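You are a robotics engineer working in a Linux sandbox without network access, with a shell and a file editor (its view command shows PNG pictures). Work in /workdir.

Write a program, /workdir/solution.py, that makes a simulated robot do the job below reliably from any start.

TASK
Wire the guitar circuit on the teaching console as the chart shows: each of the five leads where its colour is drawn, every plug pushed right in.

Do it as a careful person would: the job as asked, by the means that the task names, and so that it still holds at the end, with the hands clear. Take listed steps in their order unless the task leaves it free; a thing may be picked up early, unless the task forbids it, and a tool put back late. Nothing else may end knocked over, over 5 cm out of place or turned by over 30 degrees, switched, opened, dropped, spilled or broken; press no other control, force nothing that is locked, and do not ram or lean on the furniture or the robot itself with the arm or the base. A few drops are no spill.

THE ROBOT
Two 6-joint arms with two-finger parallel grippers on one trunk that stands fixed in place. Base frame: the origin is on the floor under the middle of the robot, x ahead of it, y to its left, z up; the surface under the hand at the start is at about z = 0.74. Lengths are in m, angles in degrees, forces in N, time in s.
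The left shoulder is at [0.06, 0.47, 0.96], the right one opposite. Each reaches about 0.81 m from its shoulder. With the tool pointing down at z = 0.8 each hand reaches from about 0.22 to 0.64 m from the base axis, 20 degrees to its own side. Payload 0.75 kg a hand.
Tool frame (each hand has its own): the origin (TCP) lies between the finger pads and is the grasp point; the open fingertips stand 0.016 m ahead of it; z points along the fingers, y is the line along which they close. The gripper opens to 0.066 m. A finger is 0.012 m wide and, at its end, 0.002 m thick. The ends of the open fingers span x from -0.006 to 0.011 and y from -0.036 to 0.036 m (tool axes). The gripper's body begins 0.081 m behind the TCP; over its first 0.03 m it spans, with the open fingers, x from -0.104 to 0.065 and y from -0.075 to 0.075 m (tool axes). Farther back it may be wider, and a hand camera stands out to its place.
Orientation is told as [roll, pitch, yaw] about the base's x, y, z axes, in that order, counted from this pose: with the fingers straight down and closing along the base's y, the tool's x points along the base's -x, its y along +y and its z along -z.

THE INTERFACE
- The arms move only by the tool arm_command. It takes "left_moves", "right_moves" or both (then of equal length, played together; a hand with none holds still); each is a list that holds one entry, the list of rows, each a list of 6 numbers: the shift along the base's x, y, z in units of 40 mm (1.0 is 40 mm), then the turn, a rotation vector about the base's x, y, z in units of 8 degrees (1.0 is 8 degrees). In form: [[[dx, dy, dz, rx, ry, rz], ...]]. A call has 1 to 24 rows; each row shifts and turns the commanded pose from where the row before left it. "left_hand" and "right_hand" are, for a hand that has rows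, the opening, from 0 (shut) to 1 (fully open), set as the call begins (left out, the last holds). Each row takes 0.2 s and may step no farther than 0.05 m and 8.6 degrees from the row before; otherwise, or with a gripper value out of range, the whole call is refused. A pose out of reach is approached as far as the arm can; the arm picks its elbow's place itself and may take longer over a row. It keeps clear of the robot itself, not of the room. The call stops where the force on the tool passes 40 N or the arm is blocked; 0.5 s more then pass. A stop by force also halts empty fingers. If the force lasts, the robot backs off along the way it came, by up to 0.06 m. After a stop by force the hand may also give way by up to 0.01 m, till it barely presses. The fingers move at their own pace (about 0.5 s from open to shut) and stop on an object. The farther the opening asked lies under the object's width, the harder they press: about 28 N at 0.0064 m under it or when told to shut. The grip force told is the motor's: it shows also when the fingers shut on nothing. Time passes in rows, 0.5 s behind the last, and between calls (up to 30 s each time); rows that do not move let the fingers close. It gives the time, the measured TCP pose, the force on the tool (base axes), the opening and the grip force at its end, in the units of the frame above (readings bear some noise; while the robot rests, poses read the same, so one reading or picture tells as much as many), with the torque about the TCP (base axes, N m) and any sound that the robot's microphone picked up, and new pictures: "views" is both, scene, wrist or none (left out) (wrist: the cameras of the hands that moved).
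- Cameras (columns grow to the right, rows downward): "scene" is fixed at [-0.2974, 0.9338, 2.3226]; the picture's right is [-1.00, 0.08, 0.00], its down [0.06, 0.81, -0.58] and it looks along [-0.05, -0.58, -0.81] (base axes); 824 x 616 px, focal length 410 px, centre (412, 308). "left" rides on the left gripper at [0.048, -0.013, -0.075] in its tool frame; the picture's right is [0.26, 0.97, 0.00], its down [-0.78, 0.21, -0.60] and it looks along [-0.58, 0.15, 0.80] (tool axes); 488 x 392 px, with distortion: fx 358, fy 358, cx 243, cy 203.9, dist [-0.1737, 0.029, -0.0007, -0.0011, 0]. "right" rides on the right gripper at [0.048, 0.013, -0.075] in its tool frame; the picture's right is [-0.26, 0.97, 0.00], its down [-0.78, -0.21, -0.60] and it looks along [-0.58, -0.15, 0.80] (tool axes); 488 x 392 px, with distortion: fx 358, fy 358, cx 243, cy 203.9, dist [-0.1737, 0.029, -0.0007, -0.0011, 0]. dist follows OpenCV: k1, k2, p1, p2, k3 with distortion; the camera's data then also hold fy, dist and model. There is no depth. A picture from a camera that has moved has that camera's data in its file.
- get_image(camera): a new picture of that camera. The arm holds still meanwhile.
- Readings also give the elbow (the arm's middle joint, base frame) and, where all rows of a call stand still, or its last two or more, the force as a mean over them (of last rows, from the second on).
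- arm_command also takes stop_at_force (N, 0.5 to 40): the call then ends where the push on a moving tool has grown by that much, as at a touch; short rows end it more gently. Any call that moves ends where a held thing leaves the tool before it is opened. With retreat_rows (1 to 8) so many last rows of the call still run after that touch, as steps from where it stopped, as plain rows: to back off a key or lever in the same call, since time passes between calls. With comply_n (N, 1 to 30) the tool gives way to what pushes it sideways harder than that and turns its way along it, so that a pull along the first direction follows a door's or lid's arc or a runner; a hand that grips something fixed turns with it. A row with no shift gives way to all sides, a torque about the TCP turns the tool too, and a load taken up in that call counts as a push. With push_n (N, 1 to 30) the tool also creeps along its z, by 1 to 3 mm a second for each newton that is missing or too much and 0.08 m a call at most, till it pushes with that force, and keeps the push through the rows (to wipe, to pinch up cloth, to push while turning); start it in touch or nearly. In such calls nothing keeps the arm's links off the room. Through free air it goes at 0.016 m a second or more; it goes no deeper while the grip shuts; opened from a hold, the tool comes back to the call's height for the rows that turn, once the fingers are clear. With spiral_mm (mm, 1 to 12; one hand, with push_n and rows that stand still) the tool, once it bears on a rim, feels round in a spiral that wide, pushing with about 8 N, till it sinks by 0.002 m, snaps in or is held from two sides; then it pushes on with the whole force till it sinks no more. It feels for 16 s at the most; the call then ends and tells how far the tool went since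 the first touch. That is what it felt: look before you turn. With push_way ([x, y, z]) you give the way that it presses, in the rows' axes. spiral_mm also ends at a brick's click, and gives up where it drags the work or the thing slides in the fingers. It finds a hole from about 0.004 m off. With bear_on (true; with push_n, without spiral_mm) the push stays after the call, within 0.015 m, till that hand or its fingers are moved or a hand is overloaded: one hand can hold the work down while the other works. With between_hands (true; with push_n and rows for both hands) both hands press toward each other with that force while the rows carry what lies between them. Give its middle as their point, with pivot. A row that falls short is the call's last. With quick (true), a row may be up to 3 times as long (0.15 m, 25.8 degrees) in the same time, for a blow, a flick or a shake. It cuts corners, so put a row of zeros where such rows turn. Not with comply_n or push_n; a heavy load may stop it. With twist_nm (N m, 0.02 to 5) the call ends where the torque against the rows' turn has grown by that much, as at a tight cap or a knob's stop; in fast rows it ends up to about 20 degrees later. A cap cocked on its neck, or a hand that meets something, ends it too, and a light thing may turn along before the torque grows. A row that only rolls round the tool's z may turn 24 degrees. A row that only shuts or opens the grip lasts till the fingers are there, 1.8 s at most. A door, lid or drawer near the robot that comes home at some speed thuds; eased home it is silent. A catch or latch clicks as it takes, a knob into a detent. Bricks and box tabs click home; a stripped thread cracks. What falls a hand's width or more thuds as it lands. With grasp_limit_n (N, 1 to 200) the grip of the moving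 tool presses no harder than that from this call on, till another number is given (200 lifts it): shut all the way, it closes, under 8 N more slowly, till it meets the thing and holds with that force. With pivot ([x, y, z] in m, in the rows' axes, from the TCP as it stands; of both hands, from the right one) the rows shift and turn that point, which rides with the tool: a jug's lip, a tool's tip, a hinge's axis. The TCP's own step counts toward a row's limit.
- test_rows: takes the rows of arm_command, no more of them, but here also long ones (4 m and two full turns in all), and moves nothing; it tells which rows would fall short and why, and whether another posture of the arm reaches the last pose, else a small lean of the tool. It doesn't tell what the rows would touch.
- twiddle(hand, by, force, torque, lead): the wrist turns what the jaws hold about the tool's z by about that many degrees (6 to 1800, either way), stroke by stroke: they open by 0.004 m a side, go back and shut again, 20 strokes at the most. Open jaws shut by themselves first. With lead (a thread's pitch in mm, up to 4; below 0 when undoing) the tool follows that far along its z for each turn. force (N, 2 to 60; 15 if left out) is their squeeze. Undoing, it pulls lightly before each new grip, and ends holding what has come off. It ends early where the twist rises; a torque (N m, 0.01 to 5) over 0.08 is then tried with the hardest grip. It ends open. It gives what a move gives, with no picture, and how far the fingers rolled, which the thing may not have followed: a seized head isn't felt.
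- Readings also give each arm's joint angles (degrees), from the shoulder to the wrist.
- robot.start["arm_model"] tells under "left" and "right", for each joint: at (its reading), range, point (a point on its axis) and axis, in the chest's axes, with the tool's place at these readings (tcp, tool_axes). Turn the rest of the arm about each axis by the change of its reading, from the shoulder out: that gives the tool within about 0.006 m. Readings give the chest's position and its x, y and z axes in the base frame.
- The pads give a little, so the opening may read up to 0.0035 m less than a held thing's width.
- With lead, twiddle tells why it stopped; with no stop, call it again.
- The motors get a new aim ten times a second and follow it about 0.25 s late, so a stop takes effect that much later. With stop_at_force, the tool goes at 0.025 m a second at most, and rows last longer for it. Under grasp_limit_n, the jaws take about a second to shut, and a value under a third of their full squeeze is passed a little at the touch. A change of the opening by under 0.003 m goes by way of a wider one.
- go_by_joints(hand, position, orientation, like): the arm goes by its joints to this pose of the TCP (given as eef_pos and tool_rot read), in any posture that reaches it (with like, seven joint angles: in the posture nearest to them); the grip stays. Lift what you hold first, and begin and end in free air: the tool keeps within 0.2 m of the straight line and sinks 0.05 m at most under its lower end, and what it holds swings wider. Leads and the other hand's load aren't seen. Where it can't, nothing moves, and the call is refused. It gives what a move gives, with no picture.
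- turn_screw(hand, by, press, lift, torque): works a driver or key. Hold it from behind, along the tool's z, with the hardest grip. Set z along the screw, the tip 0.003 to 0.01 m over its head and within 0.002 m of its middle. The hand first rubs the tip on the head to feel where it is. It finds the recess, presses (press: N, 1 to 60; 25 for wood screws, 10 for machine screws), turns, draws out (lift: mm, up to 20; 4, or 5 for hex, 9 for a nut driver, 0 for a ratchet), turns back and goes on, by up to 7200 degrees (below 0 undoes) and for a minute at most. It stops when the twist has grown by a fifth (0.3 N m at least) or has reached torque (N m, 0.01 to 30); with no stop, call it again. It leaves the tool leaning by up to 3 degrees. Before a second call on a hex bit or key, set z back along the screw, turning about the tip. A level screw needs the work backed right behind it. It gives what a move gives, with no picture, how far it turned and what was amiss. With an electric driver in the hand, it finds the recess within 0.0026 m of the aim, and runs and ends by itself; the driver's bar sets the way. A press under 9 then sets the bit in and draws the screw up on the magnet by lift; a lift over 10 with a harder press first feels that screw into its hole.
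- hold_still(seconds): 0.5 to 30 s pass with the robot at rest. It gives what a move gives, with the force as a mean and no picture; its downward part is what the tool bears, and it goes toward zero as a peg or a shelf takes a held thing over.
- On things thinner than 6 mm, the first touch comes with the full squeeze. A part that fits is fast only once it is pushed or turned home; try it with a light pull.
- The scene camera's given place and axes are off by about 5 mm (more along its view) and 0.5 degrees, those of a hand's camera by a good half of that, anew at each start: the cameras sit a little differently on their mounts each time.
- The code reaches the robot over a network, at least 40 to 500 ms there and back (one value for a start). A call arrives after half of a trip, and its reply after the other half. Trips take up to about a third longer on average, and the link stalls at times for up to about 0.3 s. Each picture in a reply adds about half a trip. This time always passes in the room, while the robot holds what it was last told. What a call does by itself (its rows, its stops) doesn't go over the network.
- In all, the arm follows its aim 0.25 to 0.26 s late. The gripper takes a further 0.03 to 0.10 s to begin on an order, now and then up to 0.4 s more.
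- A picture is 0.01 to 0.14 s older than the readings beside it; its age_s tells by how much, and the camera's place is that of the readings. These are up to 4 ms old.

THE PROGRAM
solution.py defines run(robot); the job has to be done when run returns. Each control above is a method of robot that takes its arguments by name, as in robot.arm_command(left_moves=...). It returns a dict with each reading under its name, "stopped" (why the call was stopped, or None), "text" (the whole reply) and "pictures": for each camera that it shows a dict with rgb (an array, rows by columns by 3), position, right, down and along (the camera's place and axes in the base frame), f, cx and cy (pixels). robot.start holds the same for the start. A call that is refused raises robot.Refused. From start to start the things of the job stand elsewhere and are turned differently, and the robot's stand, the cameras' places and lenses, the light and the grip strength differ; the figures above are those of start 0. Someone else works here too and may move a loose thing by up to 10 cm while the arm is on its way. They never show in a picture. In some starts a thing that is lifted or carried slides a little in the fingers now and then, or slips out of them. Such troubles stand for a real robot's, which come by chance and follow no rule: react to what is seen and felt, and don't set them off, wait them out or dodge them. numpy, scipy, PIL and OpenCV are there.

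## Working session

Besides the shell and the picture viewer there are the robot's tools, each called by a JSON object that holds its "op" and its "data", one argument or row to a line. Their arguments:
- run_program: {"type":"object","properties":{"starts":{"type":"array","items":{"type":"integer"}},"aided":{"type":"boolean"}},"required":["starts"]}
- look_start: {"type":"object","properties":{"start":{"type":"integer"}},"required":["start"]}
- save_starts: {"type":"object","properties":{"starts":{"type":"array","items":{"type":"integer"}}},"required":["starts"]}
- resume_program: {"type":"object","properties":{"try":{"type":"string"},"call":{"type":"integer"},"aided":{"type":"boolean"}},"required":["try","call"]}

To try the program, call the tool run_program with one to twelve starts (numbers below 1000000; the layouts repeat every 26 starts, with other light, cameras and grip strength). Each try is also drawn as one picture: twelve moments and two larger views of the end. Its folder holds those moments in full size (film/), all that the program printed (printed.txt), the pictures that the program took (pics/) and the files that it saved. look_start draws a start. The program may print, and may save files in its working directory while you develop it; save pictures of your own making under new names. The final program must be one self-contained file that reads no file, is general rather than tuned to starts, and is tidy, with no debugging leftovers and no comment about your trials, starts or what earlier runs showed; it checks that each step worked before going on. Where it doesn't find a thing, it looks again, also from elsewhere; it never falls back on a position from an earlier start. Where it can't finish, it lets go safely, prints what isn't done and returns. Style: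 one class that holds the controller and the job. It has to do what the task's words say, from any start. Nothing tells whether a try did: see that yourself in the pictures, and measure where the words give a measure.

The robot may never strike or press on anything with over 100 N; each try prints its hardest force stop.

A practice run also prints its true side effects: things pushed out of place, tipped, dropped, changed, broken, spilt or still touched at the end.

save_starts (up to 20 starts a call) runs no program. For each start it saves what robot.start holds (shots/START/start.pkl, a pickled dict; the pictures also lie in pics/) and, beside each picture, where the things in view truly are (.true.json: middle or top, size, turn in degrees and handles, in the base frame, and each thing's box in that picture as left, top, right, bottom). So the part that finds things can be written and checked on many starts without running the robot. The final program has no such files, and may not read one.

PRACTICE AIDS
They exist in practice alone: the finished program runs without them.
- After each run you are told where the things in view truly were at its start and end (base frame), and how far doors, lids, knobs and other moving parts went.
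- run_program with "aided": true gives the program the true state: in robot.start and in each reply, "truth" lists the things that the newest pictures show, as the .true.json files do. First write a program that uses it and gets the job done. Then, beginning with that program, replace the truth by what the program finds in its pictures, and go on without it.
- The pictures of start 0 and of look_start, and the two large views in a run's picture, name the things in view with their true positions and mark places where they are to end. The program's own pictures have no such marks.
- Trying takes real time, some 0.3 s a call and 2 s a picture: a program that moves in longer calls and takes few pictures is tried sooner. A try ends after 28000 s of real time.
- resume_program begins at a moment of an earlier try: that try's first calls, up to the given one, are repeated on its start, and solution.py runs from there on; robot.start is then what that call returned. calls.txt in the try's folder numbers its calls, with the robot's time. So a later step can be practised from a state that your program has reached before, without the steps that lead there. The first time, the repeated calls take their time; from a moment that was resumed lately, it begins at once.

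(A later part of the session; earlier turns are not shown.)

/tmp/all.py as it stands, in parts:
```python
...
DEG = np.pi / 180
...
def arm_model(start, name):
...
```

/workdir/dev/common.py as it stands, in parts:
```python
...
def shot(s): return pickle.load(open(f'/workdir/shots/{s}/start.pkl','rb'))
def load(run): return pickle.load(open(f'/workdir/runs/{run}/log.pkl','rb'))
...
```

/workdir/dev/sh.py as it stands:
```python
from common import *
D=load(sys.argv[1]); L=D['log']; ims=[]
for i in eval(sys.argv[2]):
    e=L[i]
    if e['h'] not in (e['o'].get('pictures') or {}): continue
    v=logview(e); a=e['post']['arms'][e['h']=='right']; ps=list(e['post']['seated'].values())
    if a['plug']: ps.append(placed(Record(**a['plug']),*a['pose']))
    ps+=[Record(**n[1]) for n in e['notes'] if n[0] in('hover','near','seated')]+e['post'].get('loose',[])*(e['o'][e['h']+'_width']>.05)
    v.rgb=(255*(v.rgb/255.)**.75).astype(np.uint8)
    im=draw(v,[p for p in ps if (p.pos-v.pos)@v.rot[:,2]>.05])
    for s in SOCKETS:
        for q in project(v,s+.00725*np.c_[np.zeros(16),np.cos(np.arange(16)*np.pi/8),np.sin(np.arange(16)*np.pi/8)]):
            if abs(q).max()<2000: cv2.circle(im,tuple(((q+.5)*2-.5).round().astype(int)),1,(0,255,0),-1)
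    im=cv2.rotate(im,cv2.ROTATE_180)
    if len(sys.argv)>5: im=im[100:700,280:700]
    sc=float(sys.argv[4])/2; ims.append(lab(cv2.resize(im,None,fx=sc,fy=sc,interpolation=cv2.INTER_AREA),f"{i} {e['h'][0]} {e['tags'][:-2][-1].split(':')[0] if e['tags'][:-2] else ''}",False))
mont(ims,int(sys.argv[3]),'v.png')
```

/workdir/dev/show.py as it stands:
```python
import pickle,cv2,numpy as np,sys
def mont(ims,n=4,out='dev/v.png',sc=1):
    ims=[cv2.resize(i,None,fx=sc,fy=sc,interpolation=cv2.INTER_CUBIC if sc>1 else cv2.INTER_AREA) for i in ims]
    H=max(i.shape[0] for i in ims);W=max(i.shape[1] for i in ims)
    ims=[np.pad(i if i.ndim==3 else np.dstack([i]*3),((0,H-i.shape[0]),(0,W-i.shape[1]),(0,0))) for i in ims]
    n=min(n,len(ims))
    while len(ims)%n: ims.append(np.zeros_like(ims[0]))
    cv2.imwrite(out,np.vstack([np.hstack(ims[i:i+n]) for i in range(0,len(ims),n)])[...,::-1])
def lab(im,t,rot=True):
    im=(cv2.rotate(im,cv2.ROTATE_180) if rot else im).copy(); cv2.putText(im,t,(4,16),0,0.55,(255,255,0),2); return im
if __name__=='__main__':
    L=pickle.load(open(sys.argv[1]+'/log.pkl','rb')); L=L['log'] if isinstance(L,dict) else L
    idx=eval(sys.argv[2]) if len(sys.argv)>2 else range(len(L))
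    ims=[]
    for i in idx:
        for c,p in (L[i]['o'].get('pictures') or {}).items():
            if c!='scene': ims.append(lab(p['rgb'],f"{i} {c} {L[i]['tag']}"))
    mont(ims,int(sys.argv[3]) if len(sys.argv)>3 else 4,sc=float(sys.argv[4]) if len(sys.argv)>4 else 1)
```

View /workdir/runs/021_start0/film.png

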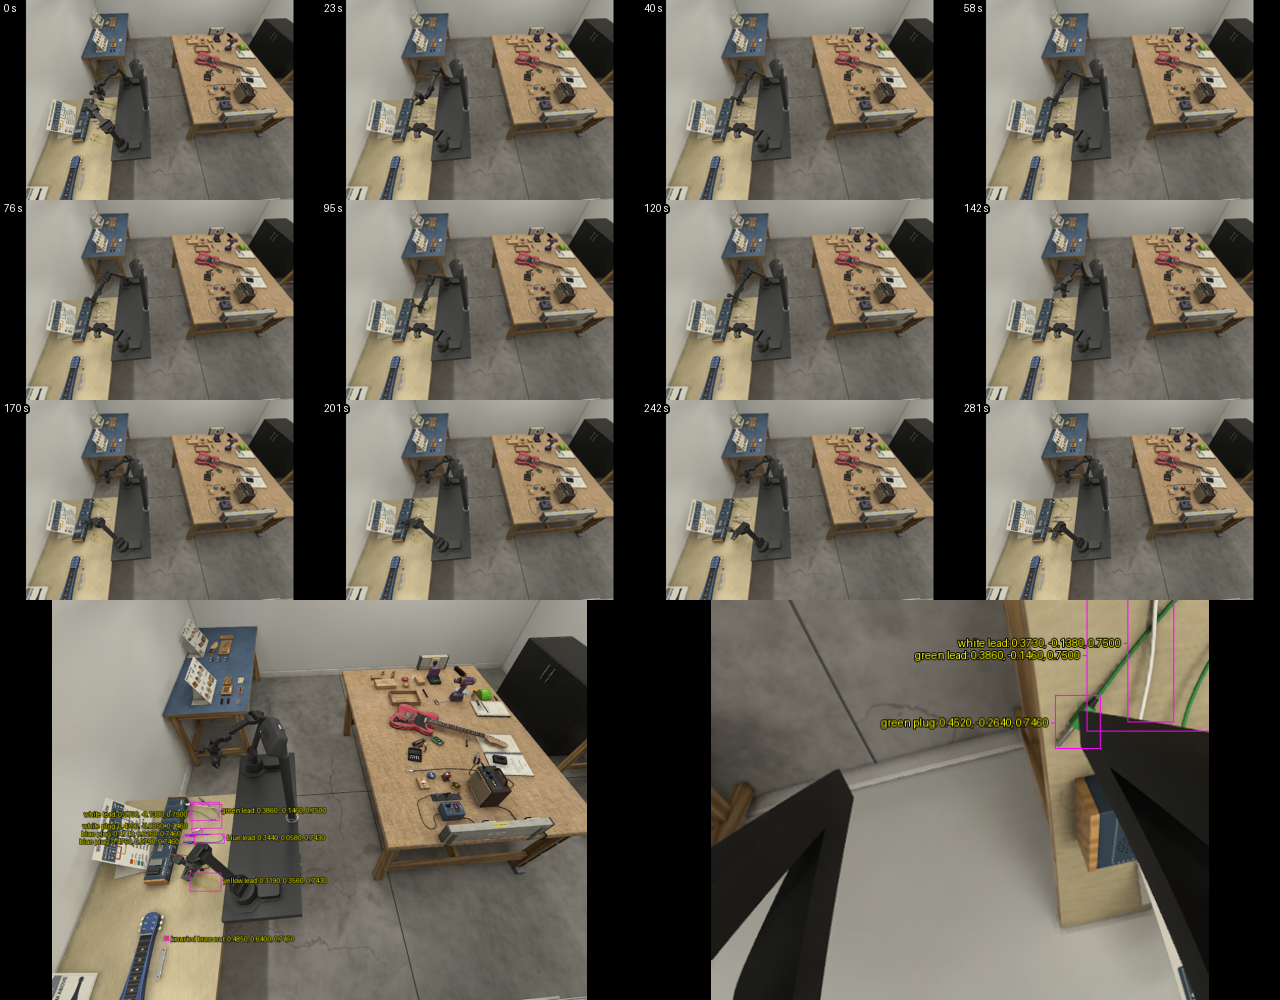

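```bash
cd /workdir/dev; python3 lg.py 021_start0 "range(0,52)"; python3 - <<'E'
from common import *
L=load('021_start0')['log']
for i in (142,143,144,145,146,150):
    print(i,L[i]['tags'],L[i]['o']['text'][:600].replace('\n',' | '))
E
```

```text
0 r travel/park [4. 4. 3.] 65.9    | 
1 l look_from/travel [ 5. -7.  2.] 65.9    | 
2 l travel/park [ 4. -4.  1.] 65.9    | 
3 r look_from/travel [-2. -6. -3.] 65.9    | 
4 r look_from/travel [-2. -5.  1.] 65.9    | 
5 r pick/travel [-3. -4.  2.] 26.3    | hover green [-106.49 -201.58    6.38] r[  0.73  -0.47 -19.23] b1.00 s0.67
6 r wire/pick [-4. -5.  2.] 26.3    | near green [-105.5  -202.61    5.65] r[ -2.    -0.4  -18.94] b0.97 s0.73
7 r wire/pick [-4. -4.  2.] 26.3    | 
8 r wire/pick [-6. -6.  6.] 26.5    | grasp [-0.1  0.8  1.9]
9 r wire/pick [-6. -6.  4.] 12.0   T[ 443. -164.  747.] -19 90 | 
10 r lift/bring_tip [-1. -2. -4.] 12.0   T[ 443. -160.  798.] -20 90 | held green [ 3.16 -0.52 14.35] r[ 0.48 -0.87 -0.31] b0.93 s0.89 True
11 r plug_in/bring_tip [ 5.  6. -3.] 12.0   T[ 449. -150.  800.] 0 89 | 
12 r approach/bring_tip [-5. -4.  2.] 12.0   T[ 461. -153.  781.] -1 89 | held green [ 3.26 -0.48 14.25] r[ 0.22 -0.91 -0.12] b0.92 s0.90 True ; tip [-42.5  -1.4   7.9] [0.1 0.2 0.1]
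13 r approach/bring_tip [-5. -6.  1.] 12.0   T[ 479. -152.  776.] 0 89 | held green [ 3.11 -0.56 14.55] r[ 1.07 -1.07 -0.58] b0.93 s0.89 True ; tip [-24.7   0.    2.8] [-0.9 -0.1  0.1]
14 r approach/bring_tip [-5. -5.  1.] 12.0   T[ 490. -154.  775.] -1 89 | held green [ 3.05 -0.59 14.62] r[ 1.13 -1.19 -0.59] b0.94 s0.89 True ; tip [-13.4  -2.    1. ] [-0.4  0.  -0.3]
15 r approach/bring_tip [-6. -5.  3.] 12.0   T[ 496. -151.  774.] 0 89 | held green [ 3.16 -0.52 14.41] r[ 1.05 -1.05 -0.6 ] b0.94 s0.90 True ; tip [-7.8  0.6  0.7] [ 0.2 -0.  -0. ]
16 r plug_in/enter [-5. -5.  2.] 12.0   T[ 497. -151.  773.] 0 89 | enter [-7.1  1.  -0.2] [ 0.2 -0.  -0. ] 0.0
17 r plug_in/enter [-6. -4.  1.] 12.0   T[ 498. -152.  773.] 0 89 | enter [-5.9 -0.1 -0.3] [ 0.2 -0.  -0. ] 0.0
18 r plug_in/enter [-5. -4.  3.] 12.0   T[ 499. -153.  773.] 0 89 | enter [-4.9 -0.5  0.1] [ 0.2 -0.  -0. ] 0.0
19 r plug_in/enter [-6. -4.  2.] 12.0   T[ 500. -152.  773.] 0 89 | enter [-3.4  0.   0.1] [ 0.2 -0.   0.1] 0.0
20 r plug_in/enter [-6. -6.  2.] 12.0   T[ 502. -153.  774.] 0 89 | enter [-1.8 -0.3  0.7] [ 0.3 -0.   0.2] 0.0
21 r plug_in/enter [-6. -6.  3.] 12.0   T[ 504. -151.  774.] 0 89 | enter [-0.2  1.9  1.2] [ 0.6 -0.1  0.2] 0.0
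22 r plug_in/enter [-3. -2.  2.] 12.0   T[ 504. -151.  774.] 0 89 | enter [0.4 1.2 1.3] [ 0.6 -0.1  0.1] 0.0
23 r plug_in/enter [-4. -2.  2.] 12.0   T[ 505. -152.  774.] 0 89 | enter [1.4 0.1 1. ] [ 0.5 -0.2  0.1] 0.0
24 r plug_in/enter [-6. -4.  3.] 12.0   T[ 505. -153.  772.] 0 89 | enter [ 1.4 -1.  -1. ] [ 0.3 -0.  -0. ] 1.1
25 r plug_in/enter [-6. -5.  2.] 12.0   T[ 506. -152.  772.] 0 89 | enter [ 2.4  0.1 -0.8] [ 0.4 -0.   0.1] 0.9
26 r plug_in/enter [-5. -4.  1.] 12.0   T[ 508. -152.  773.] 0 89 | enter [ 4.3  0.5 -0.1] [ 0.5 -0.   0.2] 0.1
27 r plug_in/enter [-5. -5.  1.] 12.0   T[ 509. -153.  773.] 0 89 | enter [ 5.5 -0.2 -0.2] [ 0.4 -0.   0.2] 0.5
28 r plug_in/enter [-6. -5.  1.] 12.0   T[ 512. -152.  773.] 0 89 | enter [ 8.5  0.  -0.5] [ 0.5 -0.1  0.2] 0.0
29 r plug_in/push_home [-7. -5.  2.] 12.0   T[ 514. -152.  773.] 0 89 | push [10.2  0.1 -0.7] [0.5 0.2 0.2] False
30 r plug_in/push_home [-7. -6.  2.] 12.0   T[ 516. -152.  773.] 0 89 | push [12.1  0.1 -0.5] [-0.1  0.2  0. ] False
31 r plug_in/push_home [-7. -3.  2.] 12.0   T[ 517. -152.  773.] 0 89 | push [13.2  0.1 -0.6] [-0.1  0.2  0. ] False
32 r plug_in/push_home [-11.  -6.   2.] 12.0   T[ 517. -152.  773.] 0 89 | push [13.5  0.  -0.6] [-0.1  0.3 -0.1] False
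33 r plug_in/push_home [-9. -6.  3.] 12.0   T[ 519. -152.  773.] 0 89 | push [15.3  0.2 -0.5] [-0.1  0.1 -0. ] False
34 r plug_in/push_home [-9. -4.  2.] 12.0   T[ 520. -152.  773.] 0 89 | push [16.2 -0.  -0.5] [-0.1  0.  -0. ] False
35 r plug_in/push_home [-10.  -5.   1.] 12.0   T[ 522. -152.  773.] 0 89 | push [18.1  0.1 -0.6] [-0.   0.   0.1] False
36 r plug_in/push_home [-14.  -7.   2.] 12.0   T[ 524. -152.  773.] 0 89 | push [19.9  0.2 -0.7] [0.1 0.1 0. ] False
37 r plug_in/push_home [-15.  -7.   3.] 12.0   T[ 524. -152.  773.] 0 89 | push [20.2  0.2 -0.7] [-0.   0.3  0.1] False
38 r plug_in/push_home [-18.  -7.   4.] 12.0   T[ 525. -152.  773.] 0 89 | push [21.6  0.1 -0.8] [-0.1  0.3  0.2] False
39 r plug_in/push_home [-18.  -6.   3.] 12.0   T[ 525. -152.  773.] 0 89 | push [21.9  0.1 -0.8] [-0.2  0.3  0.3] False
40 r plug_in/push_home [-20.  -6.   3.] 12.0   T[ 526. -152.  773.] 0 89 | push [22.2  0.2 -0.9] [-0.1  0.4  0.4] False
41 r plug_in/push_home [-21.  -6.   3.] 12.0   T[ 526. -152.  773.] 0 89 | push [22.5  0.2 -0.9] [-0.   0.4  0.2] False
42 r plug_in/push_home [-16.  -2.  -1.] 12.0   T[ 530. -152.  772.] 0 89 | push [26.5  0.1 -0.6] [-0.1 -0.1  0.2] False
43 r plug_in/push_home [-18.  -6.   0.] 12.0   T[ 534. -152.  772.] -1 89 | push [30.4  0.2 -0.9] [ 0.1 -0.2 -0.2] False
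44 r plug_in/push_home [-20.  -8.   3.] 12.0 snap  T[ 536. -152.  772.] 0 89 | push [32.6  0.1 -0.8] [ 0. -0.  0.] True
45 r plug_in/push_home [-25.  -9.   4.] 12.0   T[ 536. -152.  772.] 0 89 | push [32.7  0.2 -1. ] [-0.1  0.3  0. ] True
46 r plug_in/push_home [-25.  -2.   2.] 12.0   T[ 536. -152.  772.] 0 89 | push [32.8  0.2 -1.4] [-0.   0.5  0.1] True
47 r wire/plug_in [-8. -7.  2.] 12.0   T[ 536. -152.  772.] 0 89 | 
48 r wire/plug_in [-1. -0.  0.] 22.9    | 
49 r plug_in/let_go [ 7.  6. -4.] 22.9    | seated green [ -13.42 -192.53   32.88] r[ 7.54 -0.81 -0.01] b0.98 s0.80
50 r look_from/travel [ 0. -1. -5.] 65.8    | 
51 r pick/travel [-3. -6.  2.] 26.0    | hover white [-106.61 -102.46    6.52] r[ 1.12 -0.26  3.73] b0.84 s0.73
142 ['wire:1369', 'pick:1213', 'travel:1076', 'move:1053', 'command:1031'] time: 212.1 | left_eef_pos: [0.3904, 0.287, 0.8162] | left_tool_rot: [-2.2, -30.6, -23.9] | left_force: [0.0, -2.4, 1.6] | left_moment: [0.09, 0.13, 0.06] | left_width: 0.0256 | left_grasp_force: 0.2 | left_joint angles: [29.2, 11.3, 0.0, 136.8, -18.6, 1.4, 23.1] | left_elbow: [0.1603, 0.4125, 1.2422] | right_eef_pos: [0.2731, -0.3633, 1.003] | right_tool_rot: [0.0, -12.1, -1.2] | right_force: [1.1, 0.4, -0.8] | right_moment: [-0.01, 0.07, -0.01] | right_width: 0.0655 | right_grasp_force: 0.0 | right_joint angles: [32.1, -28.9, 0.0, 129.1, -7.1, 69.9, 35.2] | right_elbow: [-0.0178, -0.5178, 1.2514] | left joints allow a turn a
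143 ['wire:1369', 'pick:1222', 'move:1053', 'command:1031'] time: 214.0 | left_eef_pos: [0.4002, 0.2747, 0.7733] | left_tool_rot: [-3.5, -29.7, -24.1] | left_force: [-4.4, 1.5, 2.7] | left_moment: [0.11, 0.14, 0.04] | left_width: 0.0256 | left_grasp_force: 0.1 | left_joint angles: [29.4, 21.3, 0.0, 133.4, -10.9, -4.7, 15.4] | left_elbow: [0.2005, 0.3867, 1.2186] | right_eef_pos: [0.273, -0.3633, 1.003] | right_tool_rot: [0.0, -12.1, -1.2] | right_force: [0.8, 0.1, 0.0] | right_moment: [0.02, 0.0, -0.02] | right_width: 0.0655 | right_grasp_force: 0.1 | right_joint angles: [32.1, -28.9, 0.0, 129.1, -7.1, 69.9, 35.2] | right_elbow: [-0.0178, -0.5178, 1.2514] | left joints allow a turn abo
144 ['wire:1369', 'pick:1230', 'move:1053', 'command:1031'] time: 215.8 | left_eef_pos: [0.4013, 0.2766, 0.7591] | left_tool_rot: [-2.3, -26.4, -24.6] | left_force: [-13.2, 9.7, 21.0] | left_moment: [0.34, -0.03, 0.11] | left_width: 0.0258 | left_grasp_force: 0.8 | left_joint angles: [29.5, 24.0, 0.0, 130.9, -2.1, -1.3, 6.5] | left_elbow: [0.2152, 0.3814, 1.2118] | right_eef_pos: [0.273, -0.3633, 1.0031] | right_tool_rot: [0.0, -12.1, -1.2] | right_force: [1.1, 0.9, 0.2] | right_moment: [-0.03, -0.01, 0.02] | right_width: 0.0655 | right_grasp_force: 0.1 | right_joint angles: [32.1, -28.9, 0.0, 129.1, -7.1, 69.9, 35.2] | right_elbow: [-0.0185, -0.5187, 1.252] | left joints allow a turn 
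145 ['wire:1369', 'pick:1231', 'move:1053', 'command:1031'] time: 216.6 | left_eef_pos: [0.4013, 0.2763, 0.7591] | left_tool_rot: [-2.3, -26.3, -24.5] | left_force: [-13.2, 9.5, 23.5] | left_moment: [0.34, -0.07, 0.18] | left_width: 0.026 | left_grasp_force: 1.2 | left_joint angles: [29.6, 24.0, 0.0, 130.9, -2.2, -1.3, 6.8] | left_elbow: [0.2152, 0.3814, 1.2118] | left hand out of reach, approached as far as the arm can: row 1 (row 1: the arm can't take that pose from this posture; short by 0.014 m and 3.0 degrees) | right_eef_pos: [0.273, -0.3633, 1.0031] | right_tool_rot: [0.0, -12.1, -1.2] | right_force: [1.4, 0.6, -0.1] | right_moment: [-0.01, -0.02, -0.01] | right_width: 0.0
146 ['wire:1377', 'recover:1354', 'let_go:1271', 'grip:1067'] time: 218.6 | left_eef_pos: [0.4006, 0.2749, 0.7594] | left_tool_rot: [-2.4, -26.3, -24.5] | left_force: [-3.1, -1.4, 4.2] | left_mean force: [-3.01, -0.83, 6.47] | left_moment: [0.12, 0.14, 0.08] | left_width: 0.0311 | left_grasp_force: 0.1 | left_joint angles: [29.8, 24.0, 0.0, 130.9, -2.3, -1.2, 7.0] | left_elbow: [0.2102, 0.3836, 1.2098] | right_eef_pos: [0.273, -0.3633, 1.0031] | right_tool_rot: [0.0, -12.1, -1.2] | right_force: [0.6, 0.8, -0.6] | right_mean force: [0.17, -0.04, -0.16] | right_moment: [0.0, -0.01, 0.02] | right_width: 0.0655 | right_grasp_force: 0.0 | right_joint angles: [32.1, -28.9, 0.0, 129.1, -7.1, 69
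150 ['wire:1369', 'pick:1222', 'move:1053', 'command:1031'] time: 230.5 | left_eef_pos: [0.3921, 0.2802, 0.7931] | left_tool_rot: [-1.9, -28.4, -24.8] | left_force: [-4.8, 1.8, 3.1] | left_moment: [0.15, 0.08, 0.09] | left_width: 0.0256 | left_grasp_force: 0.2 | left_joint angles: [30.1, 16.4, 0.0, 134.6, -47.3, 0.9, 51.9] | left_elbow: [0.183, 0.402, 1.2303] | left hand out of reach, approached as far as the arm can: row 2 (row 2: the arm can't take that pose from this posture; short by 0.025 m and 1.0 degrees) | right_eef_pos: [0.273, -0.3634, 1.0034] | right_tool_rot: [0.0, -12.1, -1.2] | right_force: [0.3, -0.2, -0.7] | right_moment: [-0.01, 0.02, 0.04] | right_width: 0.0655 | 
```

```bash
cd /workdir/dev; python3 sh.py 021_start0 "[3,10,50,93,141,142]" 3 1.2; python3 - <<'E'
from common import *
s=shot(0); m=arm_model(s,'left'); print(m.limits/DEG); print(m.points, m.axes, m.q0/DEG)
E
python3 lg.py 021_start0 "range(51,142)" | grep -E "enter|push|seated|grasp" | cut -c1-150 | awk 'NR%2==0'
```

```text
[[-175.  175.]
 [-104.   70.]
 [   2.  178.]
 [-175.  175.]
 [-105.  126.]
 [-175.  175.]]
[[0.06 0.47 0.91]
 [0.06 0.47 0.96]
 [0.11 0.41 1.26]
 [0.24 0.26 1.27]
 [0.3  0.18 1.27]
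 [0.3  0.18 1.17]] [[ 0.    0.   -1.  ]
 [ 0.76  0.65  0.  ]
 [ 0.76  0.65  0.  ]
 [-0.65  0.76 -0.05]
 [ 0.76  0.65 -0.  ]
 [ 0.01 -0.01  1.  ]] [49.7   3.55 83.31  0.09 93.84 49.6 ]
62 r plug_in/enter [-5. -4.  2.] 12.0   T[ 498. -207.  773.] -1 89 | enter [-6.7  0.4  0. ] [ 0.4  0.3 -0.4] 0.0
64 r plug_in/enter [-6. -4.  2.] 12.0   T[ 501. -207.  772.] -1 89 | enter [-3.3 -0.6 -0.2] [ 0.3  0.2 -0.3] 0.0
66 r plug_in/enter [-6. -5.  1.] 12.0   T[ 505. -206.  772.] -1 89 | enter [-0.   1.3 -0.9] [ 0.4  0.1 -0.3] 0.0
68 r plug_in/enter [-6. -4.  2.] 12.0   T[ 506. -207.  772.] -1 89 | enter [ 1.6  0.5 -0.5] [ 0.3  0.1 -0.3] 0.4
70 r plug_in/enter [-6. -5.  1.] 12.0   T[ 509. -207.  773.] -1 89 | enter [ 4.5 -0.2  0.2] [ 0.3  0.2 -0.4] 0.3
72 r plug_in/enter [-6. -4.  1.] 12.0   T[ 512. -207.  773.] 0 89 | enter [ 7.5 -0.1 -0.1] [ 0.3  0.3 -0.1] 0.4
74 r plug_in/push_home [-7. -4.  3.] 12.0   T[ 517. -207.  772.] 0 89 | push [11.9 -0.1 -0.3] [-0.2  0.2  0. ] False
76 r plug_in/push_home [-6. -3.  2.] 12.0   T[ 519. -207.  772.] 0 89 | push [14.2  0.1 -0.4] [-0.1  0.3  0. ] False
78 r plug_in/push_home [-10.  -4.   2.] 12.0   T[ 522. -207.  772.] -1 89 | push [17.1  0.2 -0.2] [-0.1  0.1 -0.1] False
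80 r plug_in/push_home [-15.  -7.   3.] 12.0   T[ 524. -207.  772.] -1 89 | push [19.7  0.1 -0.4] [ 0.   0.2 -0.3] False
82 r plug_in/push_home [-16.  -5.   3.] 12.0   T[ 525. -207.  772.] 0 89 | push [20.7  0.  -0.2] [-0.1  0.1  0.2] False
84 r plug_in/push_home [-15.  -3.   1.] 12.0   T[ 529. -207.  772.] 0 90 | push [23.9  0.3 -0.3] [-0.  -0.   0.5] False
86 r plug_in/push_home [-15.  -3.   0.] 12.0 snap  T[ 535. -207.  772.] -1 90 | push [30.5  0.  -0.5] [ 0.1 -0.1 -0.1] True
88 r plug_in/push_home [-20.   0.   4.] 12.0   T[ 536. -207.  772.] -1 89 | push [31.8  0.3 -0.5] [-0.1  0.4  0.1] True
92 r plug_in/let_go [ 7.  5. -3.] 23.0    | seated white [ -13.52 -247.27   32.87] r[ 5.47 -1.23 -0.19] b0.95 s0.81
106 l plug_in/enter [-5.  5.  1.] 11.5   T[496. 177. 774.] 0 88 | enter [-7.2  0.2 -0.4] [0.2 0.6 0.1] 0.0
108 l plug_in/enter [-6.  4.  2.] 11.5   T[498. 178. 773.] 0 88 | enter [-4.5  1.6 -0.7] [0.4 0.7 0.2] 0.0
110 l plug_in/enter [-7.  5.  2.] 11.5   T[501. 176. 774.] 0 88 | enter [-1.9 -1.1 -0.2] [0.2 0.6 0.1] 0.0
112 l plug_in/enter [-6.  5.  1.] 11.5   T[504. 176. 775.] 0 88 | enter [ 1.  -0.7  0.5] [0.2 0.6 0.1] 0.0
114 l plug_in/enter [-5.  4.  1.] 11.5   T[507. 177. 774.] 0 88 | enter [3.7 0.1 0.1] [0.2 0.6 0.1] 0.0
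116 l plug_in/enter [-7.  5.  0.] 11.5   T[511. 177. 774.] 0 87 | enter [ 7.6  0.4 -0.7] [0.3 0.8 0.2] 0.0
118 l plug_in/push_home [-6.  6.  3.] 11.5   T[515. 177. 773.] 1 88 | push [12.   0.2 -1. ] [0.1 0.1 0.3] False
120 l plug_in/push_home [-10.   8.   2.] 11.5   T[517. 177. 773.] 0 88 | push [14.   0.3 -0.6] [ 0.   0.2 -0.2] False
122 l plug_in/push_home [-11.   7.   3.] 11.5   T[520. 177. 773.] 0 88 | push [17.4  0.4 -1. ] [ 0.1  0.1 -0.1] False
124 l plug_in/push_home [-12.   6.   2.] 11.5   T[523. 177. 773.] 0 88 | push [20.2  0.3 -0.9] [-0.2 -0.  -0.1] False
126 l plug_in/push_home [-18.   8.   4.] 11.5   T[523. 177. 773.] 0 88 | push [20.6  0.3 -1. ] [ 0.1  0.4 -0.2] False
128 l plug_in/push_home [-21.   5.   3.] 11.5   T[525. 177. 773.] 0 88 | push [22.4  0.1 -1.3] [ 0.4  0.5 -0.3] False
130 l plug_in/push_home [-18.   5.   2.] 11.5   T[530. 177. 773.] 0 89 | push [26.7  0.1 -1.3] [-0.1 -0.1 -0.2] False
132 l plug_in/push_home [-19.   6.   1.] 11.5   T[534. 177. 772.] 0 89 | push [31.1  0.4 -1.2] [-0.1 -0.3 -0.1] False
134 l plug_in/push_home [-27.  10.   5.] 11.5   T[536. 177. 772.] 0 89 | push [33.3  0.7 -1.8] [-0.1  0.2  0.3] True
136 l plug_in/push_home [-28.   6.   4.] 11.5   T[536. 177. 772.] 0 89 | push [33.5  0.3 -2.5] [ 0.3  0.8 -0.1] True
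140 l plug_in/let_go [ 7. -5. -4.] 22.9    | seated red [-14.04 137.36  32.88] r[-7.88 -1.32  0.07] b0.99 s0.84
```

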